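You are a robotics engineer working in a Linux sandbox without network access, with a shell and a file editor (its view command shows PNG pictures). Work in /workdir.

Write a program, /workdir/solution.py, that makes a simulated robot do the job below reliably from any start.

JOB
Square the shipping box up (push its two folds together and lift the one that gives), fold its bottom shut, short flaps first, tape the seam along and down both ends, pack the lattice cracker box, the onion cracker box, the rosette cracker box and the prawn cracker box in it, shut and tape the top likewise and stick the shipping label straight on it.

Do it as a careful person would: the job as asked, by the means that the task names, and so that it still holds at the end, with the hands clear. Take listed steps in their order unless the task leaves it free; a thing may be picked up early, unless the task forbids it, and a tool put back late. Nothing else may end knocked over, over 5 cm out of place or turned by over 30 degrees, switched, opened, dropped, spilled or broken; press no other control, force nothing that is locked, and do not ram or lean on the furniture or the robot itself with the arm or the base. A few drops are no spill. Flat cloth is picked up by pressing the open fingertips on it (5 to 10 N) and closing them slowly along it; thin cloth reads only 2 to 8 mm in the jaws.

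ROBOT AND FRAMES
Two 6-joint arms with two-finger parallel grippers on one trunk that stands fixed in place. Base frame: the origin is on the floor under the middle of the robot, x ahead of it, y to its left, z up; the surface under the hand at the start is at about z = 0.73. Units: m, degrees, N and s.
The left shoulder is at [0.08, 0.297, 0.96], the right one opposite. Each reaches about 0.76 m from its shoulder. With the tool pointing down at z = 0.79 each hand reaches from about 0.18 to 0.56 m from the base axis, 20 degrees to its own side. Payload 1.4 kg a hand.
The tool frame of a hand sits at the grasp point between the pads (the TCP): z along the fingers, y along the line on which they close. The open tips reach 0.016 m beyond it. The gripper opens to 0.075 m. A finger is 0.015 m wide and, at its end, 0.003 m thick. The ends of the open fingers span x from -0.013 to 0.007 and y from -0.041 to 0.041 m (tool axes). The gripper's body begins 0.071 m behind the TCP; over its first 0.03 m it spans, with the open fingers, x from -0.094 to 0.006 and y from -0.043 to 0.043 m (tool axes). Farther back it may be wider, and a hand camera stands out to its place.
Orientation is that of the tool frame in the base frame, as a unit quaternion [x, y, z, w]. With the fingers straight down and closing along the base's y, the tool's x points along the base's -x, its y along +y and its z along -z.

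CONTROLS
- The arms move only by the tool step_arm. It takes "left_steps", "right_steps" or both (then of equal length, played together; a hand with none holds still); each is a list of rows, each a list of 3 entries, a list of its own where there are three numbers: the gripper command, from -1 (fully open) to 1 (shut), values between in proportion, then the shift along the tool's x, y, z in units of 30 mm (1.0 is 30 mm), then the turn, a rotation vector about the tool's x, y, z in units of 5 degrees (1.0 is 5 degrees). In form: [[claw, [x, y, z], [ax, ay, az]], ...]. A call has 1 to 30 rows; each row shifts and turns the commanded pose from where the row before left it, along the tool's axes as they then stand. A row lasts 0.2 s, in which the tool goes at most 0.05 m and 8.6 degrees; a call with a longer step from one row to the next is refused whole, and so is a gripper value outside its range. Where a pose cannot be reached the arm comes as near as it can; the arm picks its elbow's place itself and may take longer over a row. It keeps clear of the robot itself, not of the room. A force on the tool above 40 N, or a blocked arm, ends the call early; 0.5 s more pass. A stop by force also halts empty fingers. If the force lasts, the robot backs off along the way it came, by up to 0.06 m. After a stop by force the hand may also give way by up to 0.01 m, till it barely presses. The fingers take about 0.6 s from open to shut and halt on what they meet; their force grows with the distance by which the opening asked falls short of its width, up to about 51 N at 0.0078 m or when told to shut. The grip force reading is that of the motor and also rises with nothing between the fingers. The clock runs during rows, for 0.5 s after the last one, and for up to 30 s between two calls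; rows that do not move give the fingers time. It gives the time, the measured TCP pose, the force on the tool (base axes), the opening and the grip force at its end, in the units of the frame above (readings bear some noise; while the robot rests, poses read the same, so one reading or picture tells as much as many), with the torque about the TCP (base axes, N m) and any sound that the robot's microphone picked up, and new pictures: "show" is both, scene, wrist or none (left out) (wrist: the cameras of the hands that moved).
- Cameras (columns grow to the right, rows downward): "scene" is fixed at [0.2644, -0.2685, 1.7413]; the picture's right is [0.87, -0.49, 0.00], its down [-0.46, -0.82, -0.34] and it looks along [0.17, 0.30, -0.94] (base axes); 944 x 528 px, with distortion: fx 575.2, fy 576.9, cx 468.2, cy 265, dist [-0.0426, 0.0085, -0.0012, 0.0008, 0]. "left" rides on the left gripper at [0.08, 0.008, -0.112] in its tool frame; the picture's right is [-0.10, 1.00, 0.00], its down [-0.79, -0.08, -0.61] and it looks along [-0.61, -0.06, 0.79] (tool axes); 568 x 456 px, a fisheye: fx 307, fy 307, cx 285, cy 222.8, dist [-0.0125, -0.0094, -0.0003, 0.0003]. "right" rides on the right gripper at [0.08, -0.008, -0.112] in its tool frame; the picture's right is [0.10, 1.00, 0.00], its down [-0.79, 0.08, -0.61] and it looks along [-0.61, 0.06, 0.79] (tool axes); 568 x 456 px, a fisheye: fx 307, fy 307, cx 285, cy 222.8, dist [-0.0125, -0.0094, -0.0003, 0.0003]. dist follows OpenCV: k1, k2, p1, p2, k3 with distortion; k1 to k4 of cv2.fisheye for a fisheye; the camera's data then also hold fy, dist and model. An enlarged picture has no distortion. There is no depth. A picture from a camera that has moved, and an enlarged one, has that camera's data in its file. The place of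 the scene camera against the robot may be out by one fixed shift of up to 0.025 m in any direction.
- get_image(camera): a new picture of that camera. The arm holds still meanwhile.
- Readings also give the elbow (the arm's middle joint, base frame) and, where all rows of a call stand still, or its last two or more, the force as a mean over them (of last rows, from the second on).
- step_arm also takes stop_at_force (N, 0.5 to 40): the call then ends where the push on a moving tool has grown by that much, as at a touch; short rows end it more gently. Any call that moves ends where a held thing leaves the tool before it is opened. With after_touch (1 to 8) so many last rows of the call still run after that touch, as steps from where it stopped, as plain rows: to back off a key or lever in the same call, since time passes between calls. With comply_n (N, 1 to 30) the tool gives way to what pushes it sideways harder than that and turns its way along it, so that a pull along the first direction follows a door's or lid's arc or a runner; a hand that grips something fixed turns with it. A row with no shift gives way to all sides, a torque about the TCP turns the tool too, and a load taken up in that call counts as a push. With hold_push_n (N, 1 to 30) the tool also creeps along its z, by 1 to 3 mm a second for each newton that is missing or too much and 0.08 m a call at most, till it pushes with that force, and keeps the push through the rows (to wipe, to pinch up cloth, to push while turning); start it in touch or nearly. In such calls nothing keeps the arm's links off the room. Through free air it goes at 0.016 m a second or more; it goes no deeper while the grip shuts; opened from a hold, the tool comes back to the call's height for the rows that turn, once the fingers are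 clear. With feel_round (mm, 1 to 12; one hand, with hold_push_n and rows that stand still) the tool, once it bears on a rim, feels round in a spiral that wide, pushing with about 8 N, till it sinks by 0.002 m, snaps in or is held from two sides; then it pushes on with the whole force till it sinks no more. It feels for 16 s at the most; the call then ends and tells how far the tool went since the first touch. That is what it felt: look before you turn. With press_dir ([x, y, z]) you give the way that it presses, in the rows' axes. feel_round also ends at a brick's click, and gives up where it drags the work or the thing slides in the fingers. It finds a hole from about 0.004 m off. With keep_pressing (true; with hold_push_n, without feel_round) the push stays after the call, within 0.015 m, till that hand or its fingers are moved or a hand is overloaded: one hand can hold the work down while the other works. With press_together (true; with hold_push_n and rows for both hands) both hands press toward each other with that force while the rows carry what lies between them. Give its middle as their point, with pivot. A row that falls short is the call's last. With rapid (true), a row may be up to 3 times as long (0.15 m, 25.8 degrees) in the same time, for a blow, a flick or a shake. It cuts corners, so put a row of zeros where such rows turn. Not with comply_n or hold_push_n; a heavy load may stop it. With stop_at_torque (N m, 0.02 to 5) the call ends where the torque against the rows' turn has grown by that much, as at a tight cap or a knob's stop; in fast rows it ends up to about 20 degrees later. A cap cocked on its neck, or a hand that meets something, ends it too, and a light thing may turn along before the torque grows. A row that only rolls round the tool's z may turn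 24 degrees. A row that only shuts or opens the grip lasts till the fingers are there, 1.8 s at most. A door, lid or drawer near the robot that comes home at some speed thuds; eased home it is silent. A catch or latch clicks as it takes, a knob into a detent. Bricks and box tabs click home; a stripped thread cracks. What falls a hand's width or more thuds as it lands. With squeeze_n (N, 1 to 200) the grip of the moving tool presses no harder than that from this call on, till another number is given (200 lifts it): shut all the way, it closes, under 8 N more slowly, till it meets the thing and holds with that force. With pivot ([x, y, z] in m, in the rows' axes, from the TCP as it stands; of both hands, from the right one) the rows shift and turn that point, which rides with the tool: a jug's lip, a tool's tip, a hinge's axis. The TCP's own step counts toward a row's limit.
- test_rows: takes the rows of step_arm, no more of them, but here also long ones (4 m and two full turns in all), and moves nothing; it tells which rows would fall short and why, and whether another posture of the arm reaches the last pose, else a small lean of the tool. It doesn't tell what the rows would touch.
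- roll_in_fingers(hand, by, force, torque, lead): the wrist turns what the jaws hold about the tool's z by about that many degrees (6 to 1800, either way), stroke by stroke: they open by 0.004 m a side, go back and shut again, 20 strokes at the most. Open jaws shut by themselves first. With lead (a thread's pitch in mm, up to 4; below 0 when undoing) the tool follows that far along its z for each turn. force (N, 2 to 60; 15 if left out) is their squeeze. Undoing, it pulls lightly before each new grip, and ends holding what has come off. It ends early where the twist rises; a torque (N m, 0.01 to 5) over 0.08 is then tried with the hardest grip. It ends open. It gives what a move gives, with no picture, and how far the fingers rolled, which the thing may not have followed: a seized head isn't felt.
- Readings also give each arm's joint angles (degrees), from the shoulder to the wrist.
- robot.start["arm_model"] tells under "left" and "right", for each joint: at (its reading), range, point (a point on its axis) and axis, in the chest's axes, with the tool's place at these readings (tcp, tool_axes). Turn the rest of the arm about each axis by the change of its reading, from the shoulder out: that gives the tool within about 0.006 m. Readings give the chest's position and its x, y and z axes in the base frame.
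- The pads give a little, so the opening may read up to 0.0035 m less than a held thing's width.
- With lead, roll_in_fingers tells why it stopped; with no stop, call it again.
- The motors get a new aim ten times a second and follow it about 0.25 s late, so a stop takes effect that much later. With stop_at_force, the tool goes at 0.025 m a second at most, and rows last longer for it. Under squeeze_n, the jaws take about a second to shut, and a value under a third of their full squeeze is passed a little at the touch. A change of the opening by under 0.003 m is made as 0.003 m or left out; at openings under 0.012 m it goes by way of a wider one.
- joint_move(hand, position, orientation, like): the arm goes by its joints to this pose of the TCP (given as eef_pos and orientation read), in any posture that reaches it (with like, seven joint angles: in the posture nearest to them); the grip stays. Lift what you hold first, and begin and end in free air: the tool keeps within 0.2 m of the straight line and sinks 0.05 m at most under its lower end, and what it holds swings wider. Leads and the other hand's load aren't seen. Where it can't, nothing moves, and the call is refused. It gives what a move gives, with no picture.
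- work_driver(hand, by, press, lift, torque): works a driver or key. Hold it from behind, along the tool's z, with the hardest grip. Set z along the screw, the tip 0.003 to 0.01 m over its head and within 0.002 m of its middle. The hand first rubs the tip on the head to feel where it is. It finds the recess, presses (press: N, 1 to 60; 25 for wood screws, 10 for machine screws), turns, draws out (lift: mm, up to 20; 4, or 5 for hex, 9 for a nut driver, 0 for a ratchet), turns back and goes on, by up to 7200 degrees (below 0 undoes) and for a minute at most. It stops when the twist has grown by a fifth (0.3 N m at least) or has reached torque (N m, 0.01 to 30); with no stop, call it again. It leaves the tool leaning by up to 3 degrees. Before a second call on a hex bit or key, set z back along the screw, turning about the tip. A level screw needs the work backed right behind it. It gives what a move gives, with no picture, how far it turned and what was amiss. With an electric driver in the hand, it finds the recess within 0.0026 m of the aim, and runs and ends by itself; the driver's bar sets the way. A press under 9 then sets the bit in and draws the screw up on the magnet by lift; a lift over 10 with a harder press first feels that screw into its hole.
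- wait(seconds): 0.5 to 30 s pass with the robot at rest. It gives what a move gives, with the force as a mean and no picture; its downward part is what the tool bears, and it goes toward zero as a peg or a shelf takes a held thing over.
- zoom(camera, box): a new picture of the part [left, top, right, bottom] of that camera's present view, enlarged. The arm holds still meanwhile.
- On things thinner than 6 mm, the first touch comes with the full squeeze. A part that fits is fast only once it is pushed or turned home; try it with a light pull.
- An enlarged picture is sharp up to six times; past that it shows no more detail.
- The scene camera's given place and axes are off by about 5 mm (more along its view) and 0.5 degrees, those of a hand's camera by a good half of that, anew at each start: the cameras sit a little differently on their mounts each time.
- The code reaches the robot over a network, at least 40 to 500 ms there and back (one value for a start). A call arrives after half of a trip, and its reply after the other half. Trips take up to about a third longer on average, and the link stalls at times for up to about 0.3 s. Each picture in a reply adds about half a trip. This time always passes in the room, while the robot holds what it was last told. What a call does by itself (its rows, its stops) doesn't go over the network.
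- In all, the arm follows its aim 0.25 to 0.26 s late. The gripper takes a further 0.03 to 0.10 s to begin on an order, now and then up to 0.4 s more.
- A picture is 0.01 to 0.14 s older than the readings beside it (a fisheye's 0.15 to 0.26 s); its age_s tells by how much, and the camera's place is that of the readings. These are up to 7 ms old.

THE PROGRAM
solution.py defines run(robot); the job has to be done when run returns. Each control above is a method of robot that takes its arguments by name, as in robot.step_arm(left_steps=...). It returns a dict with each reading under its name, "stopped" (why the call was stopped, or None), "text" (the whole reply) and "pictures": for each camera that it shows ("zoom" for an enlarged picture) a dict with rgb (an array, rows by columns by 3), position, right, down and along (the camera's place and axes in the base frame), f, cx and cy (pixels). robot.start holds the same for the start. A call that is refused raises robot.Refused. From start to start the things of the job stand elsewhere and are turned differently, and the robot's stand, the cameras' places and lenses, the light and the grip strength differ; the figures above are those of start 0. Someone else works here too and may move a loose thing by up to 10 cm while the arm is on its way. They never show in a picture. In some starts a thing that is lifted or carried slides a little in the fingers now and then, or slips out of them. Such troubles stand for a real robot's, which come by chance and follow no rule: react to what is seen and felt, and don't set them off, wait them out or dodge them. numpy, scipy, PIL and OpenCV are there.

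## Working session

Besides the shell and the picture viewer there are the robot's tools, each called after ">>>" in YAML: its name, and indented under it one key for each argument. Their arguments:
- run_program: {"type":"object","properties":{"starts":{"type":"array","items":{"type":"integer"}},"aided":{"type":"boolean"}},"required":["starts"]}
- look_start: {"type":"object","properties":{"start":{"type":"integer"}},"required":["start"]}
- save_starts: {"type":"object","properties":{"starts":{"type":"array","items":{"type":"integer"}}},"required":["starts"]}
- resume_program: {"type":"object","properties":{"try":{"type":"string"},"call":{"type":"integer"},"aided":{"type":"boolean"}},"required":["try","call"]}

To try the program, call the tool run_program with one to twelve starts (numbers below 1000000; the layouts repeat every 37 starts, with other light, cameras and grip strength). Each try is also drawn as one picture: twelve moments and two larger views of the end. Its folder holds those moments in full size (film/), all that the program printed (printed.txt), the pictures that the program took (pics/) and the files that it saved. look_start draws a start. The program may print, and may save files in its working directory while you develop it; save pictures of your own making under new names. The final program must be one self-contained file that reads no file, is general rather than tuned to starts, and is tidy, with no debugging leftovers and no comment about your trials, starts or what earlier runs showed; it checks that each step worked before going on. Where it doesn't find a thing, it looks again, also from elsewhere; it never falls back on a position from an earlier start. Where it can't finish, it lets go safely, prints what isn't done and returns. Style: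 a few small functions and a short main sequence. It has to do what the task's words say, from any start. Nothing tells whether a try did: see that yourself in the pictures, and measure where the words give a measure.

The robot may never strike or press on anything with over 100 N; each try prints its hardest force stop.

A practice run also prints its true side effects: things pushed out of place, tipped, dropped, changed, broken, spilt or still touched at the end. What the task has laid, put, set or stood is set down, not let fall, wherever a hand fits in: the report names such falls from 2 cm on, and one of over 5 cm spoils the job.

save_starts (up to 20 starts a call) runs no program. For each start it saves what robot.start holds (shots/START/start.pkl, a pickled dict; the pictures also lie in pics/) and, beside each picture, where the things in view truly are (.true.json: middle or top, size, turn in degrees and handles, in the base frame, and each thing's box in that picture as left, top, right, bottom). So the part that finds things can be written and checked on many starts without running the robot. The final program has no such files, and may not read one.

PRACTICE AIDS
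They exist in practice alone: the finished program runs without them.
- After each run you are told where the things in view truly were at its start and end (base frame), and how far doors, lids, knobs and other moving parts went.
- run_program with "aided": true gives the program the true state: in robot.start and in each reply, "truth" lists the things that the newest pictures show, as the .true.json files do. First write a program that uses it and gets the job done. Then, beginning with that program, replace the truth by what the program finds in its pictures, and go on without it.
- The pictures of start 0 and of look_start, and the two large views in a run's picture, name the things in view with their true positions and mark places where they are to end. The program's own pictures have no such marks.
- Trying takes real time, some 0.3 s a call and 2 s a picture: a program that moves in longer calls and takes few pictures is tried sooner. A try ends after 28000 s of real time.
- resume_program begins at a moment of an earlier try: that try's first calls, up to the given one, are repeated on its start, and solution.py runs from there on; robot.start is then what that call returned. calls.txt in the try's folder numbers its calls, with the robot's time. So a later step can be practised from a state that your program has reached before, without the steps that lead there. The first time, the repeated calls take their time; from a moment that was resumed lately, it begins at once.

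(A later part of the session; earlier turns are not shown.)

```bash
cd /workdir; cat dev/vis.py; cat dev/vis2.py; cat /tmp/hd.py; cat /tmp/c8.py
```

```text
def turned(v): return Rot.from_rotvec(np.radians(v)).as_matrix()
def place(T,P): return P@T[:3,:3].T+T[:3,3]
def moved(T,quads):
    out=quads@T[:3,:3].T; out[:,0]+=T[:3,3]; return out
def brick(half):
    H=np.diag(half); return np.array([[s*H[i],H[i-1],H[i-2]] for i in range(3) for s in(1,-1)])
def carton(shear=90,upper=(0,0,0,0),lower=(0,0,0,0)):
    """Walls and flaps as rows of (middle, half side, half side); flaps in the order -x, +x, -y, +y."""
    a,c=np.array([1.,0,0]),hd(shear); quads=[]
    for i,(mid,run,half,hinge) in enumerate(((-0.111*a,c,0.081,0.047),(0.111*a,c,0.081,0.047),(-0.081*c,a,0.111,0.051),(0.081*c,a,0.111,0.051))):
        inward=np.cross(Z,run)*(1,-1,-1,1)[i]*-1; quads.append([mid,half*run,hinge*Z])
        for up_,angle in((Z,upper[i]),(-Z,lower[i])):
            out=0.04*(np.cos(np.radians(angle))*up_+np.sin(np.radians(angle))*inward); quads.append([mid+hinge*up_+out,(half-0.003)*run,out])
    return np.array(quads)
def ramp(v,lo,hi): return np.clip((v-lo)/(hi-lo),0,1)
def tones(rgb):
    L=np.log(cv2.GaussianBlur(rgb.astype(np.float32),(0,0),0.7)+4); return np.stack([L[...,0]-L[...,1],L[...,1]-L[...,2],L.mean(-1)],-1)
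COLOUR=dict(
    card=lambda a,b,l: ramp(a+0.5*b,0.1,0.2)*ramp(b,-0.02,0.06),
    table=lambda a,b,l: ramp(np.hypot(a+0.02,0.7*b),0.14,0.07)*ramp(l,-0.9,-0.5),
    lattice=lambda a,b,l: ramp(a+b,0.55,0.8)*ramp(b-0.5*a,0,0.1),
    onion=lambda a,b,l: ramp(b-a,0.2,0.45)*ramp(a,0,-0.1),
    rosette=lambda a,b,l: ramp(a-b,0.25,0.5)*ramp(b,0,-0.1),
    prawn=lambda a,b,l: ramp(-a-b,0.35,0.6)*ramp(b,-0.1,-0.25),
    dark=lambda a,b,l: ramp(l,-1.0,-1.4))
class View:
    def __init__(s,picture,T,table,hidden=None):
        s.p=picture; s.T=T; s.tones=tones(picture['rgb'])-table; s.shape=np.array(s.tones.shape[1::-1])
        s.free=np.ones(s.tones.shape[:2],np.float32) if hidden is None else 1-hidden.astype(np.float32); s.spread=np.r_[[1e-3]*3,[1e-5]*3]
    def image(s,P): return project(s.p,P,np.eye(3),np.zeros(3))
    def colour(s,kind): return COLOUR[kind](*np.moveaxis(s.tones,-1,0)).astype(np.float32)
    def layers(s,kinds,blur):
        return np.array([cv2.GaussianBlur(m,(0,0),blur) for m in [s.colour(k) for k in kinds]+[s.tones[...,2].astype(np.float32),s.free]])
def first_hit(quads,rays):
    k=np.linalg.inv(quads.transpose(0,2,1))@rays.T; inside=(np.abs(k[:,1:])<k[:,:1]).all(1)
    return np.where(inside.any(0),np.where(inside,k[:,0],0).argmax(0),-1)
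def border(quads,step):
    rows=[]
    for k,q in enumerate(quads):
        for i in(1,2):
            n=max(2,int(2*np.linalg.norm(q[i])/step)); t=(np.arange(n)+0.5)/n*2-1
            for side in(-1,1): rows.append(np.c_[np.full(n,k),np.ones(n),np.roll(np.c_[t,np.full(n,side)],i-1,1),np.full(n,i)])
    rows=np.vstack(rows); return rows[:,0].astype(int),rows[:,1:4],rows[:,4].astype(int)
class Edges:
    """The visible borders of a model in one view, and how their pixels move with the parameters."""
    def __init__(s,view,shapes,steps,kind,step):
        quads=shapes[0]; k,w,axis=border(quads,step); P=np.einsum('ni,nij->nj',w,quads[k]); along=quads[k,axis]
        side=np.cross(P,along); side*=(0.0015*np.sign(((quads[k,0]-P)*side).sum(1))/np.linalg.norm(side,axis=1))[:,None]
        uv=view.image(P); seen=(first_hit(quads,P+side)==k)&(P[:,2]>0.02)&(kind[k]>=0)&(uv>2).all(1)&(uv<view.shape-3).all(1)
        k,w,P,along,side,uv=(v[seen] for v in(k,w,P,along,side,uv)); beyond=first_hit(quads,P-side)
        s.kind=kind[k]; s.outline=np.where(beyond<0,-9,kind[beyond])!=s.kind; s.uv=uv; s.view=view; s.quad=k
        t=view.image(P+1e-3*along)-uv; n=t[:,::-1]*[1,-1]/np.linalg.norm(t,axis=1)[:,None]; across=((view.image(P+side)-uv)*n).sum(1)
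        s.normal=n*np.sign(across)[:,None]; s.scale=np.abs(across)/0.0015
        s.J=np.stack([(view.image(np.einsum('ni,nij->nj',w,q[k]))-uv)/d for q,d in zip(shapes[1:],steps)],-1)
        s.Jn=np.einsum('ni,nip->np',s.normal,s.J)
    def score(s,uv,layers,gap):
        def get(p):
            p=np.clip(p,0,s.view.shape-1).astype(np.float32); v=np.array([cv2.remap(m,p[...,0],p[...,1],cv2.INTER_LINEAR) for m in layers])
            return np.take_along_axis(v,s.kind[None,None],0)[0],v[-2],v[-1]
        (mi,li,fi),(mo,lo,fo)=get(uv+gap*s.normal),get(uv-gap*s.normal)
        return np.minimum(fi,fo)*np.where(s.outline,mi-mo,0.4*mi*np.minimum(np.abs(li-lo)/0.15,1))
def fit(model,x0,spread,views,kinds,reach=0.03,step=0.012):
    """Fits model(x), a list of faces, to the views. Returns x, the cameras' corrections, the information and the share of edges found."""
    n=len(x0); names=sorted(set(kinds)-{None}); kind=np.array([names.index(k) if k else -1 for k in kinds])
    prior=np.r_[x0,np.zeros(6*len(views))]; sd=np.concatenate([spread]+[v.spread for v in views]); x=prior.copy(); rng=np.random.default_rng(0)
    def edges():
        X=[x]+list(x+np.diag(sd*1e-3)); Q=[model(y[:n]) for y in X]; out=[]
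        for i,v in enumerate(views):
            out.append(Edges(v,[moved(np.linalg.inv(nudged(v.T,y[n+6*i:][:6])),q) for y,q in zip(X,Q)],np.full(len(x),1e-3),kind,step))
        return [e for e in out if len(e.uv)>3]
    while reach>0.002:
        E=edges()
        if not E: return x[:n],x[n:],np.diag(sd**-2.),0.
        Jm=np.vstack([e.Jn/e.scale[:,None] for e in E]); L=np.linalg.cholesky(np.linalg.inv(np.eye(len(x))+Jm.T@Jm/len(Jm)*4/reach**2))
        gaps=[max(1.2,0.3*reach*np.median(e.scale)) for e in E]; layers=[e.view.layers(names,g*0.7) for e,g in zip(E,gaps)]; d=np.zeros(len(x))
        for shrink in(1,0.6,0.35):
            D=d+shrink*rng.normal(size=(300,len(x)))@L.T*(np.arange(300)>0)[:,None]
            total=sum(e.score(e.uv+np.einsum('nip,cp->cni',e.J,D),m,g).sum(1) for e,m,g in zip(E,layers,gaps))-0.004*len(Jm)*(((x-prior)/sd+D)**2).sum(1)
            d=D[np.argsort(-total)[:8]].mean(0)
        x=x+d*sd; reach*=0.55
    sharp={id(v):v.layers(names,0.7) for v in views}
    for window in(0.005,0.004,0.003,0.002):
        H=np.eye(len(x)); g=-(x-prior)/sd; found=[]
        for e in edges():
            t=np.linspace(-1,1,25)[:,None]*np.maximum(window*e.scale,2); S=e.score(e.uv+t[...,None]*e.normal,sharp[id(e.view)],1.3)
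            top=np.maximum(S-0.7*S.max(0),0)+1e-9; off=(top*t).sum(0)/top.sum(0); noise=0.7+0.001*e.scale
            w=np.maximum(S.max(0),0)/(1+(off/noise/1.5)**2)/noise**2/3; H+=e.Jn.T@(w[:,None]*e.Jn); g+=e.Jn.T@(w*off)
            free=e.view.free[tuple(e.uv.astype(int).T[::-1])]>0.5; found+=list((S.max(0)>0.3)[e.outline&free])
        x=x+np.linalg.solve(H,g)*sd
    fit.edges=edges()
    return x[:n],x[n:],H/np.outer(sd,sd),np.sum(found)/(len(found)+5)
def nudged(T,x): return pose(T[:3,3]+x[3:],turned(x[:3])@T[:3,:3])
def own_fingers(picture,h,width):
    """The part of a hand's picture that its gripper and the lens's rim cover."""
    H,W=picture['rgb'].shape[:2]; v,u=np.mgrid[:H,:W]; mask=(np.hypot(u-picture['cx'],v-picture['cy'])>295).astype(np.uint8); s=SIDE[h]
    R=np.array([[-0.1*s,1,0],[-0.79,-0.08*s,-0.61],[-0.61,-0.06*s,0.79]]).T; t=np.array([0.08,0.008*s,-0.112]); g=width/2
    parts=[[(x,y*k,z) for x in(0.009,x0) for y in(g-0.003,g+d)] for k in(1,-1) for x0,z,d in((-0.015,0.018,0.006),(-0.055,-0.025,0.014),(-0.094,-0.07,0.03))]
    body=[(x,y,z) for x in(0.008,-0.094) for y in(-0.05,0.05) for z in(-0.069,-0.11)]
    for hull in(sum(parts[:3],[]),sum(parts[3:],[]),body):
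        P=np.array(hull); P=((P[:,None]*np.linspace(0,1,4)[:,None,None,None]+P[None]*np.linspace(1,0,4)[:,None,None,None])).reshape(-1,3)
        cv2.fillConvexPoly(mask,cv2.convexHull(project(picture,P,R,t).astype(np.int32)),1)
    return mask
def draw(view,E=None,scale=1):
    im=np.ascontiguousarray(view.p['rgb']).copy(); im[view.free<0.5]=im[view.free<0.5]//2+np.array([0,0,60],np.uint8)
    for e in (fit.edges if E is None else E):
        if e.view is view:
            for (u,v),o in zip(e.uv,e.outline): cv2.circle(im,(int(round(u)),int(round(v))),1*scale,(255,0,0) if o else (0,255,255),-1)
    return im
COLOUR.update(red=lambda a,b,l: ramp(a-np.maximum(b,-2*b),0.3,0.5),roll=lambda a,b,l: ramp(a+b,0.4,0.6)*ramp(b-0.5*a,0,0.1),
    white=lambda a,b,l: ramp(a+b,-0.05,-0.12)*ramp(a+b,-0.45,-0.35)*ramp(l,-0.8,-0.5),
    table=lambda a,b,l: ramp(a,0.11,0.06)*ramp(a,-0.2,-0.15)*ramp(b-a,-0.075,-0.035)*ramp(b,0.25,0.15)*ramp(l,-0.9,-0.6))
def flat(x,y,z,yaw): return pose([x,y,z],spin(2,yaw))
def shift(x,y,z): return pose([x,y,z],np.eye(3))
def disc(r,z): return np.array([[[0,0,z+k*1e-6],r*hd(30*k),0.268*r*hd(30*k+90)] for k in range(6)])
def thing(*parts): return np.vstack([q for q,k in parts]),[k for q,k in parts for _ in q]
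def cracker(name):
    q=brick([0.0425,0.027,0.019]); q[4]=[[0,-0.0065,0.019],[0.0425,0,0],[0,0.0205,0]]
    return thing((q,name),([[[0,0.0205,0.019],[0.0425,0,0],[0,0.0065,0]]],None))
HUB=shift(0.1225,0.022,0); DRUM=np.array([[0.054*hd(30*k),0.0145*hd(30*k+90),0.025*Z] for k in range(12)])
CRACKERS=('lattice','onion','rosette','prawn')
LEAF=np.array([0.2,0.14,20.])
def leaflet(w,h,lean): return thing(([[h*(np.sin(np.radians(lean))*hd(0)+np.cos(np.radians(lean))*Z),[0,w,0],h*(np.sin(np.radians(lean))*hd(0)+np.cos(np.radians(lean))*Z)]],'white'))
MODEL=dict({n:cracker(n) for n in CRACKERS},
    gun=thing((brick([0.064,0.012,0.016]),'red'),(moved(HUB,disc(0.036,0.026)),'red'),(moved(HUB,np.vstack([disc(0.054,0.025),DRUM])),'roll'),(moved(shift(*ROLLER),brick([0.011,0.011,0.026])),None)),
    label=thing(([np.diag([0,0.057,0.038])[:,[1,2,0]]],'white'),(moved(shift(0.03,0,-0.038),brick([0.055,0.06,0.037])),'dark')),
    flat=thing((moved(pose([0,0,0],np.eye(3)[[0,2,1]]),carton(2.0)),'card')),
    table=thing(([[[0,0,0],[0.36,0,0],[0,0.6,0]]],'table')),
    leaflet=leaflet(*LEAF))
HEIGHT=dict({n:0.749 for n in CRACKERS},gun=0.759,label=0.805,flat=0.7365,table=0.73,leaflet=0.73)
def grid(*axes): return np.stack(np.meshgrid(*axes,indexing='ij'),-1).reshape(-1,len(axes))
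def search(views,model,z,places):
    """The place (x, y, yaw) at which the model's colours match the views best, and the mean match there."""
    quads,kinds=model; area=np.linalg.norm(np.cross(quads[:,1],quads[:,2]),axis=1); rng=np.random.default_rng(0)
    k=rng.choice(len(quads),2000,p=area/area.sum()); P=np.einsum('ni,nij->nj',np.c_[np.ones(2000),rng.uniform(-1,1,(2000,2))],quads[k]); eye=np.array([-0.1,0.01,2.])
    keep=np.flatnonzero((first_hit(moved(shift(*-eye),quads),P-eye)==k)&np.array([bool(n) for n in kinds])[k])[:120]; P=P[keep]; kind=np.array(kinds)[k[keep]]
    cell=0.004; cells=grid(np.arange(-0.2,1.3,cell),np.arange(-1.2,0.8,cell)); shape=(375,500); total=np.zeros(len(places))
    for name in set(kind):
      for level in set(np.round(P[kind==name,2]/0.03)):
        Q=P[(kind==name)&(np.round(P[:,2]/0.03)==level)]; match=0
        for v in views:
            C=place(np.linalg.inv(v.T),np.c_[cells,np.full(len(cells),z+Q[:,2].mean())]); uv=np.where(C[:,2:]>0.3*np.linalg.norm(C,axis=1)[:,None],v.image(C),-9).astype(np.float32).reshape(*shape,2)
            match=match+cv2.remap((2*v.colour(name)-1)*v.free,uv,None,cv2.INTER_LINEAR)
        match=cv2.GaussianBlur(np.clip(match,-1,1),(0,0),1.0); xy=(spin(2,places[:,2])[:,:2,:2]@Q[:,:2].T+places[:,:2,None]-[[-0.2],[-1.2]])/cell
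        total+=match[np.clip(xy[:,0]+0.5,0,374).astype(int),np.clip(xy[:,1]+0.5,0,499).astype(int)].sum(1)
    return places[total.argmax()],total.max()/len(P)
def arm_mask(picture,T,arms):
    mask=np.zeros(picture['rgb'].shape[:2],np.uint8); ball=np.array([v for v in grid(*[(-1,0,1)]*3) if v.any()],float); ball/=np.linalg.norm(ball,axis=1)[:,None]
    for C,r in arms:
        for part in(range(18),(18,19,22,23),(20,21),(24,25,26),(26,27,28,29,30)):
            P=place(np.linalg.inv(T),(C[list(part),None]+(r[list(part),None,None]+0.012)*ball).reshape(-1,3)); P=P[P[:,2]>0.2*np.linalg.norm(P,axis=1)]
            if len(P)>2: cv2.fillConvexPoly(mask,cv2.convexHull(np.clip(project(picture,P,np.eye(3),np.zeros(3)),-4000,4000).astype(np.int32)),1)
    return mask
def table_tone(views):
    F=[]
    for v in views:
        uv=v.image(place(np.linalg.inv(v.T),grid(np.arange(0.36,0.62,0.005),np.arange(-0.5,0.2,0.005),[0.73]))).astype(int); u,w=uv[(uv>0).all(1)&(uv<v.shape).all(1)].T
        F.append(v.tones[w,u][v.free[w,u]>0.5])
    F=np.vstack(F); F=F[F[:,1]-F[:,0]>0.05]; F=F[F[:,2]>np.percentile(F[:,2],90)-0.3]; return np.median(F,0)
def locate(views,name,places,turns=(0,)):
    model,z=MODEL[name],HEIGHT[name]; x,match=search(views,model,z,places)
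    x,match=search(views,model,z,x+grid(*[np.linspace(-1,1,7)]*3)*[0.015,0.015,9])
    fits=[fit(lambda x:moved(flat(x[0],x[1],z,x[2]),model[0]),x+[0,0,t],[0.02,0.02,15],views,model[1],reach=0.012,step=0.008 if name in CRACKERS else 0.012) for t in turns]
    x,_,H,q=max(fits,key=lambda f:f[3]); return x,match,q
import os,sys; os.chdir('/tmp')
exec(''.join(open('/workdir/dev/'+f).read()+'\n' for f in('lib0.py','kin.py','gun.py','steps.py','col.py','vk.py','pl.py')))
print=builtins.print
def mg(h,T): return round(ik(h,T)[1])
import glob,itertools
def truth(s):
    o={}
    for f in sorted(glob.glob(f'/workdir/shots/{s}/pics/000_*.true.json')):
        for t in json.load(open(f))['things']: o[t['name']]=t
    return list(o.values())
exec(open('/workdir/dev/vis.py').read())
def loadpic(f):
    p=json.load(open(f[:-4]+'.json')); p['rgb']=np.array(Image.open(f).convert('RGB')); return p
def camT(p): return pose(p['position'],camR(p))
def tile(ims,cols,w,out='/workdir/pics/a.png'):
    ims=[cv2.resize(i,(w,int(i.shape[0]*w/i.shape[1])),interpolation=cv2.INTER_AREA) for i in ims]; h=max(i.shape[0] for i in ims); o=np.zeros((h*-(-len(ims)//cols),w*cols,3),np.uint8)
    for k,i in enumerate(ims): o[k//cols*h:k//cols*h+len(i),k%cols*w:k%cols*w+w]=i
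    Image.fromarray(o).save(out)
exec(open('/workdir/dev/vis2.py').read())
def shotview(s,cam='scene',true=True):
    d=pickle.load(open(f'/workdir/shots/{s}/start.pkl','rb')); p=d['pictures'][cam]; CAM=pickle.load(open('/tmp/cams.pkl','rb')); T=pose(CAM[s,cam][1],CAM[s,cam][0]) if true and (s,cam) in CAM else camT(p)
    m=arm_mask(p,T,[vspheres(h,measured(d,h),0.075) for h in SIDE if h!=cam]); v=View(p,T,0,m if cam=='scene' else m|own_fingers(p,cam,0.075)); v.tones-=table_tone([v]); return v
exec(open('/tmp/hd.py').read()); import time
ims=[]
for s in(3,9,14,25,27,30,21,2):
    v=shotview(s); t=time.time()
    x,m,q=locate([v],'table',grid(np.arange(0.3,0.85,0.02),np.arange(-0.55,0.1,0.02),np.arange(-60,20,4)))
    x2,_,H,q2=fit(lambda x:moved(flat(x[0],x[1],0.73,x[2]),np.array([[[0,0,0],[x[3],0,0],[0,x[4],0]]])),np.r_[x,0.36,0.6],[0.03,0.03,3,0.02,0.02],[v],['table'],reach=0.03,step=0.03); im=draw(v); E=fit.edges
    F=flat(x[0],x[1],0.73,x[2]); G=grid(np.arange(-0.05,0.35,0.015),np.arange(-0.3,0.3,0.015),np.arange(-30,30,5)); G=np.c_[place(F,G*[1,1,0])[:,:2],G[:,2]+x[2]]
    y,m3=search([v],MODEL['leaflet'],0.73,G)
    y2,_,H,q3=fit(lambda x:moved(flat(x[0],x[1],0.73,x[2]),leaflet(*x[3:])[0]),np.r_[y,LEAF],[0.04,0.04,10,0.03,0.03,10],[v],['white'],reach=0.06,step=0.02)
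    print(s,x.round(3),round(m,2),round(q,2),x2[3:].round(3),'| leaf',y.round(2),round(m3,2),y2.round(3),round(q3,2),'%.1fs'%(time.time()-t)); ims.append(draw(v,E+fit.edges,2))
tile(ims,4,480)
```

```bash
cd /workdir/dev; cat lib0.py kin.py gun.py steps.py
```

```text
import numpy as np, cv2, json, pickle
from scipy.spatial.transform import Rotation as Rot
from PIL import Image
np.set_printoptions(precision=4,suppress=True,linewidth=200)
def unit(v):
    v=np.asarray(v,float); return v/np.linalg.norm(v)
def rot(axis,deg): return Rot.from_rotvec(unit(axis)*np.radians(deg)).as_matrix()
def pose(p,R):
    T=np.eye(4); T[:3,:3]=R; T[:3,3]=p; return T
def frame(z,x):
    z=unit(z); y=unit(np.cross(z,x)); return np.array([np.cross(y,z),y,z]).T
def down(yaw=0,pitch=0):
    return rot([0,0,1],yaw)@rot([0,1,0],-pitch)@np.diag([-1.,1,-1])
def lerp(A,B,s):
    w=Rot.from_matrix(A[:3,:3].T@B[:3,:3]).as_rotvec()
    return pose(A[:3,3]*(1-s)+B[:3,3]*s,A[:3,:3]@Rot.from_rotvec(w*s).as_matrix())
def gap(A,B):
    return np.linalg.norm(A[:3,3]-B[:3,3]),np.degrees(Rot.from_matrix(A[:3,:3].T@B[:3,:3]).magnitude())
def measured(r,h): return pose(r[h+'_eef_pos'],Rot.from_quat(r[h+'_orientation']).as_matrix())
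def tr(r,name):
    for t in r.get('truth',[]):
        if t['name']==name: return t
class Bot:
    def __init__(s,robot,resume=None):
        s.robot=robot; s.r=robot.start; s.hist={}
        if resume:
            H=pickle.load(open(f'/workdir/runs/{resume}/cmds.pkl','rb')); s.hist=H
            t=max(k for k in H if k<=s.r['time']+1e-6); s.cmd,s.grip=H[t]; s.hist={k:v for k,v in H.items() if k<=t}
            s.cmd=dict(s.cmd); s.grip=dict(s.grip)
            s.sc=robot.get_image(camera='scene')['pictures']['scene']; return
        s.sc=robot.get_image(camera='scene')['pictures']['scene']
        s.cmd={h:measured(s.r,h) for h in('left','right')}
        s.grip={h:(-1. if s.r[h+'_grip_width']>0.07 else 1.) for h in('left','right')}
    def T(s,h): return measured(s.r,h)
    def go(s,left=None,right=None,v=0.03,w=6.,gl=None,gr=None,hold=0,**kw):
        paths={h:([p] if isinstance(p,np.ndarray) else list(p)) for h,p in(('left',left),('right',right)) if p is not None}
        for h,g in(('left',gl),('right',gr)):
            if g is not None:
                s.grip[h]=g
                if h not in paths: paths[h]=[s.cmd[h]]*max([1]+[len(p) for p in paths.values()])
        n=len(next(iter(paths.values()))); seq={h:[s.cmd[h]] for h in paths}
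        for i in range(n):
            m=1
            for h in paths:
                d,a=gap(seq[h][-1],paths[h][i]); m=max(m,int(np.ceil(d/v-1e-6)),int(np.ceil(a/w-1e-6)))
            for h in paths:
                A=seq[h][-1]; seq[h]+=[within(h,lerp(A,paths[h][i],(k+1)/m)) for k in range(m)]
        for h in paths: seq[h]+=[seq[h][-1]]*hold
        N=len(seq[h])-1
        for a in range(0,N,30):
            b=min(N,a+30); args={}
            for h in paths:
                rows=[]
                for k in range(a,b):
                    D=np.linalg.inv(seq[h][k])@seq[h][k+1]
                    rows.append([float(s.grip[h]),(D[:3,3]/0.03).tolist(),(np.degrees(Rot.from_matrix(D[:3,:3]).as_rotvec())/5).tolist()])
                args[h+'_steps']=rows
            k2=dict(kw)
            if b<N: k2.pop('show',None)
            s.r=s.robot.step_arm(**args,**k2)
            for h in paths: s.cmd[h]=seq[h][b]
            if s.r['stopped']:
                print('STOPPED',s.r['stopped'])
                for h in paths: s.cmd[h]=s.T(h)
                break
        s.hist[s.r['time']]=(dict(s.cmd),dict(s.grip)); pickle.dump(s.hist,open('cmds.pkl','wb'))
        if 'short' in s.r['text']: print('SHORT',[l for l in s.r['text'].split('\n') if 'short' in l])
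        return s.r
    def rep(s,tag=''):
        o=f'{tag} t={s.r["time"]} n={s.robot._n-1}'
        for h in('left','right'):
            T=s.T(h); e=(T[:3,3]-s.cmd[h][:3,3])*1000; a=np.degrees(Rot.from_matrix(T[:3,:3]@s.cmd[h][:3,:3].T).as_rotvec())
            o+=f'\n   {h[0]} p={T[:3,3].round(3)} e={e.round(1)} a={a.round(1)} F={s.r[h+"_contact_force"]} w={s.r[h+"_grip_width"]} q={np.round(s.r[h+"_joint angles"]).astype(int)[[0,1,3,4,5,6]]}'
        print(o)
import builtins
_log=open('log.txt','w') if __name__!='__main__' or True else None
def print(*a,**k):
    builtins.print(*a,**k,file=_log); _log.flush()
def camR(p): 
    u,_,v=np.linalg.svd(np.array([p['right'],p['down'],p['along']],float).T); return u@v
def project(p,P,R=None,t=None):
    R=camR(p) if R is None else R; t=np.array(p['position']) if t is None else t
    q=(np.atleast_2d(P)-t)@R
    f=p['f']; fy=p.get('fy',f); m=p.get('model')
    if m=='fisheye':
        r=np.hypot(q[:,0],q[:,1])+1e-12; th=np.arctan2(r,q[:,2]); k=p['dist']
        d=th*(1+k[0]*th**2+k[1]*th**4+k[2]*th**6+k[3]*th**8)
        x,y=q[:,0]/r*d,q[:,1]/r*d
    else:
        x,y=q[:,0]/q[:,2],q[:,1]/q[:,2]
        if m=='radial':
            k1,k2,p1,p2,k3=p['dist']; r2=x*x+y*y; s=1+k1*r2+k2*r2**2+k3*r2**3
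            x,y=x*s+2*p1*x*y+p2*(r2+2*x*x), y*s+p1*(r2+2*y*y)+2*p2*x*y
    return np.c_[p['cx']+f*x,p['cy']+fy*y]
def zoomat(b,P,rad,cam='scene'):
    p=b.sc if cam=='scene' else b.robot.get_image(camera=cam)['pictures'][cam]
    H,W=p['rgb'].shape[:2]
    u,v=project(p,P)[0]; k=rad*p['f']/np.linalg.norm(np.array(P)-p['position'])
    hh=min(k,H/2); ww=min(hh*W/H,W/2); u=np.clip(u,ww,W-ww); v=np.clip(v,hh,H-hh)
    r=b.robot.zoom(camera=cam,box=[int(u-ww),int(v-hh),int(u+ww),int(v+hh)])
    return r
LIM=np.array([[-148,148],[-88,118],[2,175],[-88,88],[2,178],[-118,118]],float)
SIDE={'left':1.,'right':-1.}
def fk(h,q,links=False):
    s=SIDE[h]; q=np.asarray(q,float)
    R=rot([0,0,1],-s*q[0]); p=np.array([0.06,0.3*s,0.96])+R@[0.02,0,0]; pts=[p]
    R=R@rot([0,1,0],q[1]); p=p+R@[0,0,0.264]; pts.append(p)
    R=R@rot([0,1,0],q[2]); p=p+R@[-0.06,0,0.245]; pts.append(p)
    R=R@rot([0,1,0],q[3]); p=p+R@[0,0,0.074]; pts.append(p)
    R=R@rot([1,0,0],-s*(q[4]-90))@rot([0,0,1],-s*q[5]); p=p+R@[0.044,0,0.1665]
    return (pose(p,R),pts) if links else pose(p,R)
def ik(h,T):
    s=SIDE[h]; R=T[:3,:3]; W=T[:3,3]-R@[0.044,0,0.1665]-[0.06,0.3*s,0.96]
    az=np.degrees(np.arctan2(W[1],W[0])); A=rot([0,0,1],az); M=A.T@R
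    ph=np.arctan2(M[0,2],M[2,2]); ph=ph+2*np.pi*(ph<-np.pi/4)
    yaw=np.degrees(np.arcsin(np.clip(-M[1,2],-1,1)))
    N=(rot([0,1,0],np.degrees(ph))@rot([1,0,0],yaw)).T@M
    roll=np.degrees(np.arctan2(N[1,0],N[0,0]))
    r=np.hypot(W[0],W[1])-0.02-0.074*np.sin(ph); z=W[2]-0.074*np.cos(ph)
    a,b=0.264,np.hypot(0.06,0.245); c=(r*r+z*z-a*a-b*b)/(2*a*b)
    e=np.arccos(np.clip(c,-1,1)); q2=np.degrees(np.arctan2(r,z)-np.arctan2(b*np.sin(e),a+b*np.cos(e)))
    q3=np.degrees(e+np.arctan2(0.06,0.245))
    q=np.array([-s*az,q2,q3,np.degrees(ph)-q2-q3,90-s*yaw,-s*roll])
    m=min((q-LIM[:,0]).min(),(LIM[:,1]-q).min(),np.degrees(e)-15 if c<1 else -15-100*(c-1))
    return q,m
def joints(r,h): return np.array(r[h+'_joint angles'])[[0,1,3,4,5,6]]
def jpath(h,A,B,n=8):
    qa,qb=ik(h,A)[0],ik(h,B)[0]
    return [fk(h,qa+(qb-qa)*(k+1)/n) for k in range(n-1)]+[B]
def jgo(b,left=None,right=None,**kw):
    a={}
    for h,T in(('left',left),('right',right)):
        if T is not None:
            q,m=ik(h,T)
            if m<0: print('UNREACHABLE',h,q.round(),m)
            a[h]=jpath(h,b.cmd[h],T)
    return b.go(**a,**kw)
def up(T,dz): return pose(T[:3,3]+[0,0,dz],T[:3,:3])
def sh(T,d): return pose(T[:3,3]+d,T[:3,:3])
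def tip(p,R,o=(-0.003,0,0.016)): return pose(np.array(p)-R@o,R)
def boxstate(r):
    o=[]
    for t in r.get('truth',[]):
        if t['name']=='shipping box': o.append(f"box {t['centre']} yaw {t['yaw']} tilt {t['tilt']}")
        elif 'now' in t: o.append(f"{''.join(w[0] for w in t['name'].split()[2:])}={t['now']}")
    return ' '.join(sorted(o))
KP=np.array([80,80,80,10,10,10.])
def jac(h,q):
    T=fk(h,q); J=np.zeros((6,6))
    for i in range(6):
        d=np.zeros(6); d[i]=0.01; U=fk(h,q+d)
        J[:3,i]=(U[:3,3]-T[:3,3])/np.radians(0.01); J[3:,i]=Rot.from_matrix(U[:3,:3]@T[:3,:3].T).as_rotvec()/np.radians(0.01)
    return J
def push(h,T,F,at=None):
    q=ik(h,T)[0]; F=np.array(F,float); M=np.zeros(3) if at is None else np.cross(np.array(at)-T[:3,3],F)
    return fk(h,q+np.degrees(jac(h,q).T@np.r_[F,M]/KP))
def dq(b,h):
    q=joints(b.r,h); d=ik(h,b.cmd[h])[0]-q
    tau=jac(h,q).T@np.r_[b.r[h+'_contact_force'],b.r[h+'_ft_torque']]
    print('   dq',h,d.round(1),'tau',tau.round(2),'kp',(-tau/np.radians(d)).round(0))
def flatframe(r):
    i=tr(r,'shipping box inside'); R=rot([0,0,1],i['yaw'])
    return pose(np.r_[i['top'][:2],0.73]+R@[0.08,0.045,0],R)
def lean(toward,tilt,roll):
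    """fingers down, leaning so the tips point toward the heading (deg) by tilt; roll = heading of tool -x"""
    return rot([np.sin(np.radians(toward)),-np.cos(np.radians(toward)),0],tilt)@down(roll)
def boxframe(r):
    t=tr(r,'shipping box'); return pose([t['centre'][0],t['centre'][1],0.73],rot([0,0,1],t['yaw']))
def boxstate(r):
    o={};s=''
    for t in r.get('truth',[]):
        if t['name']=='shipping box': s=f"box {t['centre']} yaw {t['yaw']} tilt {t['tilt']}"
        elif 'now' in t: o[''.join(w[0] for w in t['name'].split()[2:])]=t['now']
    w=o.get('lw',o.get('rw',180-o.get('bw',np.nan)))
    return f"{s} wall {w} bot(l,r,f,b) {[o.get(k+'bf') for k in 'lrfb']} top {[o.get(k+'tf') for k in 'lrfb']}"
def rep2(b,tag,hs=('left','right')):
    o=f'{tag} t={b.r["time"]}'
    for h in hs:
        T=b.T(h); o+=f' | {h[0]} {T[:3,3].round(3)} e={((T[:3,3]-b.cmd[h][:3,3])*1000).round().astype(int)} F={np.round(b.r[h+"_contact_force"]).astype(int)} w={b.r[h+"_grip_width"]*1000:.0f}'
    print(o+'\n     '+boxstate(b.r))
def sync(b,h,T):
    q=ik(h,T)[0]
    b.r=b.robot.joint_move(hand=h,position=T[:3,3].tolist(),orientation=Rot.from_matrix(T[:3,:3]).as_quat().tolist(),like=[q[0],q[1],0,q[2],q[3],q[4],q[5]]); b.cmd[h]=T

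def within(h,T):
    q,m=ik(h,T)
    if m>1: return T
    assert m>-12,('unreachable',h,q.round(),m)
    print('  clamp',h,q.round(),round(m))
    q[2]=max(q[2],30); return fk(h,np.clip(q,LIM[:,0]+1,LIM[:,1]-1))
def gap2grip(w): return 1-2*w/0.075
ROLLER=np.array([0.229,-0.036,0.0])
def gunframe(r):
    t=tr(r,'red tape gun'); R=rot([0,0,1],t['yaw'])
    return pose(np.r_[t['centre'][:2],0.759]+R@[-0.0934,-0.017,0],R)
def gunat(P,d,beta):
    """gun pose with roller centre at P, travelling along d, handle leading by beta"""
    d=unit(d); Z=np.array([0,0,1.]); c,s=np.cos(np.radians(beta)),np.sin(np.radians(beta))
    g=-Z*c-d*s; n=-d*c+Z*s; R=np.array([g,n,np.cross(g,n)]).T
    return pose(np.array(P)-R@ROLLER,R)
def hd(a): return np.array([np.cos(np.radians(a)),np.sin(np.radians(a)),0])
COM=np.array([0.11,0.005,0.0])
def pushes(h,T,loads):
    q=ik(h,T)[0]; W=np.zeros(6)
    for F,at in loads: W+=np.r_[F,np.cross(np.array(at)-T[:3,3],F)]
    return fk(h,q+np.degrees(jac(h,q).T@W/KP))
def guncmd(G,H,F=(0,0,0)):
    return pushes('right',G@H,[([0,0,5.0],G[:3,:3]@COM+G[:3,3]),(np.array(F,float),G[:3,:3]@ROLLER+G[:3,3])])
def others(r):
    known=('shipping box','cracker','label','leaflet','card')
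    return [{k:v for k,v in t.items() if k not in('size','box')} for t in r.get('truth',[]) if not any(k in t['name'] for k in known)]
def grep(b,H,tag):
    G=b.T('right')@np.linalg.inv(H); t=tr(b.r,'red tape gun')
    print(tag,'t',b.r['time'],'roller',(G[:3,:3]@ROLLER+G[:3,3]).round(3),'g',G[:3,0].round(2),'up',G[:3,2].round(2),'F',b.r['right_contact_force'],'w',b.r['right_grip_width'],t and (t['centre'],t['yaw'],t['tilt']),[o for o in others(b.r) if o['name']!='red tape gun'], b.r.get('sound',''))
H1=pose([0.025,0,-0.004],down(0,40)); H2=pose([0.04,0,-0.004],down(180,-6))
def gunpose(x,y,yaw): return pose([x,y,0.759],rot([0,0,1],yaw))
def grab(b,G,H):
    T=G@H; A=sh(T,-0.07*T[:3,2]); jgo(b,right=up(A,0.04),gr=-1); b.go(right=[A,up(T,0.003)],v=0.02); servo(b,right=T,n=2,tol=0.003)
    b.go(gr=1,hold=3); print('grab',b.r['right_grip_width'],err(b,dict(right=T)))
def setdown(b,G,H):
    b.go(right=[guncmd(up(G,0.03),H),guncmd(up(G,-0.005),H),up(G@H,-0.003)],v=0.012); b.go(gr=-1,hold=3); T=b.T('right'); b.go(right=sh(T,-0.07*T[:3,2]+0.02*Z))
def regrip(b,G,G2):
    grab(b,G,H1); b.go(right=guncmd(up(G,0.05),H1),v=0.012); jgo(b,right=guncmd(up(G2,0.05),H1),w=4); setdown(b,G2,H1); look(b)
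    grab(b,G2,H2); b.go(right=guncmd(up(G2,0.15),H2),v=0.012,show='scene')
def roller(b,H=H2):
    G=b.T('right')@np.linalg.inv(H); return G[:3,:3]@ROLLER+G[:3,3]
Z=np.array([0,0,1.])
def fl(r,n):
    t=tr(r,'shipping box '+n+' flap'); return np.array(t['pivot']),unit(t['axis'])
def rep3(b,tag,hs=('left','right')):
    o=f'{tag} t={b.r["time"]}'
    for h in hs:
        T=b.T(h); o+=f' {h[0]}{T[:3,3].round(3)} F{np.round(b.r[h+"_contact_force"]).astype(int)}'
    s=boxstate(b.r).replace('None','-').replace('(l,r,f,b)','')
    import re; print(o,re.sub(r'(?<=\d)\.\d(?=[,\] ])','',s[s.find('yaw'):]),s[4:s.find('yaw')])
def wall(b):
    for n in('left wall','right wall'):
        t=tr(b.r,'shipping box '+n)
        if t: return t['now']
    t=tr(b.r,'shipping box back wall'); return 180-t['now']
def open_box(b):
    F=flatframe(b.robot.start); yaw=tr(b.robot.start,'shipping box inside')['yaw']
    P=lambda *p: F[:3,:3]@p+F[:3,3]; V=lambda *p: F[:3,:3]@p; u=V(1,0,0)
    RL=lean(yaw,18,yaw+90); RR=lean(yaw+180,14,yaw+90)
    L=tip(P(-0.212,0,0),RL); R=tip(P(0.22,0,0),RR)
    jgo(b,left=up(L,0.06),right=up(R,0.06),gl=1,gr=1)
    b.go(left=up(L,-0.014),right=up(R,-0.014),v=0.015)
    L[:3,3]=b.T('left')[:3,3]; z0=b.T('right')[2,3]; R[2,3]=z0
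    pin=lambda f: push('left',L,V(0.9*f,0,-6))
    b.go(left=[pin(0),pin(3)],right=[up(R,0.008),sh(R,V(-0.075,0,0.006))],v=0.012)
    R[:2,3]=b.T('right')[:2,3]; bias=b.T('right')[2,3]-z0-0.006
    print("z0",L[2,3],z0)
    for hover in(0.007,0.005,0.009,0.003,0.006,0.008):
        for k in range(4):
            C=up(R,hover-bias); b.go(left=[pin(0),pin(3)],right=[sh(C,0.016*u),push('right',C,-4*u)],v=0.012)
            e=b.T('right')[2,3]-z0-hover; bias+=e
            if abs(e)<0.001: break
        R[:2,3]=b.T('right')[:2,3]
        S=[(10,0),(12,0.025),(26,0.03),(24,0.07)]
        b.go(left=[pin(f) for f,z in S],right=[push('right',up(R,z+hover),-f*u) for f,z in S],v=0.008)
        d=(R[:3,3]-b.T('right')[:3,3])@u; print('hover',hover,k,'e %.4f'%e,'in %.3f'%d,'wall',wall(b),b.r['right_contact_force'])
        if d>0.025: break
        b.go(left=[pin(12),pin(3)],right=[push('right',up(R,hover),-12*u),up(R,hover)],v=0.015)
    def arc(a):
        t=np.radians(a); return sh(R,V(0.162*(np.cos(t)-1),0,0.162*np.sin(t)))
    b.go(left=[pin(4)]*2,right=[push('right',arc(a),-4*u) for a in(55,75)],v=0.015); rep3(b,'open')
    b.go(right=[arc(a) for a in(60,45,28)],v=0.02)
    b.go(right=sh(b.cmd['right'],V(0.03,0,0.05)),left=sh(L,V(-0.02,0,0.1)),v=0.015)
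    jgo(b,left=pose([0.3,0.25,0.97],down(0,20)),right=pose([0.25,-0.4,0.97],down(0,20)))
    look(b); rep3(b,'rest'); assert wall(b)>12
def margin(h,Ts): return min(ik(h,T)[1] for T in Ts)
def flapframe(p,ex,ez): return pose(p,frame(ez,ex))

def look(b,cam='scene'):
    r=b.robot.get_image(camera=cam); b.r=dict(b.r); b.r['truth']=r.get('truth',[]); return r['pictures'][cam]

def flaps(b,k='bottom'):
    o=''
    for n in('left','right','front','back'):
        t=tr(b.r,f'shipping box {n} {k} flap')
        if t: o+=f" {n[0]}:{t['pivot']}"
    return o
def wrist(T): return T[:3,3]-T[:3,:3]@[0.044,0,0.1665]
def stand_up(b,at=(0.47,-0.04)):
    h='left'; p,u=fl(b.r,'back bottom'); u=unit([u[0],u[1],0]); v=np.cross(Z,u); psi=40; c=np.radians(30)
    HE=pose([0.04,0,-0.062],rot([0,1,0],-psi)); ez=v*np.cos(c)-Z*np.sin(c)
    T=flapframe(p-0.08*v+0.08*ez,-u,ez)@HE; A=sh(T,-0.045*v+0.008*Z); E=flapframe([*at,0.95],[-1,0,0],[0,0,-1])@HE
    jgo(b,left=up(A,0.08),gl=-0.7); b.go(left=[A,T],v=0.015); rep3(b,'at',[h])
    b.go(left=up(T,0.005),gl=1,hold=5,squeeze_n=6); rep3(b,'pinch',[h]); print(b.r['left_grip_width'])
    U=sh(T,0.12*Z+0.02*v-0.03*u); b.go(left=U,v=0.012); rep3(b,'lift',[h]); print(b.r['left_grip_width'])
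    b.go(left=U,hold=3,squeeze_n=200,show='both'); print(b.r['left_grip_width'])
    M=lerp(U,E,0.45); M[2,3]=E[2,3]+0.01
    b.go(left=M,v=0.015,w=4,show='scene'); rep3(b,'up',[h])
    b.go(left=E,v=0.015,w=5,hold=3,show='scene'); rep3(b,'turned',[h]); print(flaps(b))
    b.go(left=up(E,-0.04),v=0.01,show='both'); rep3(b,'down',[h]); print(flaps(b))
```

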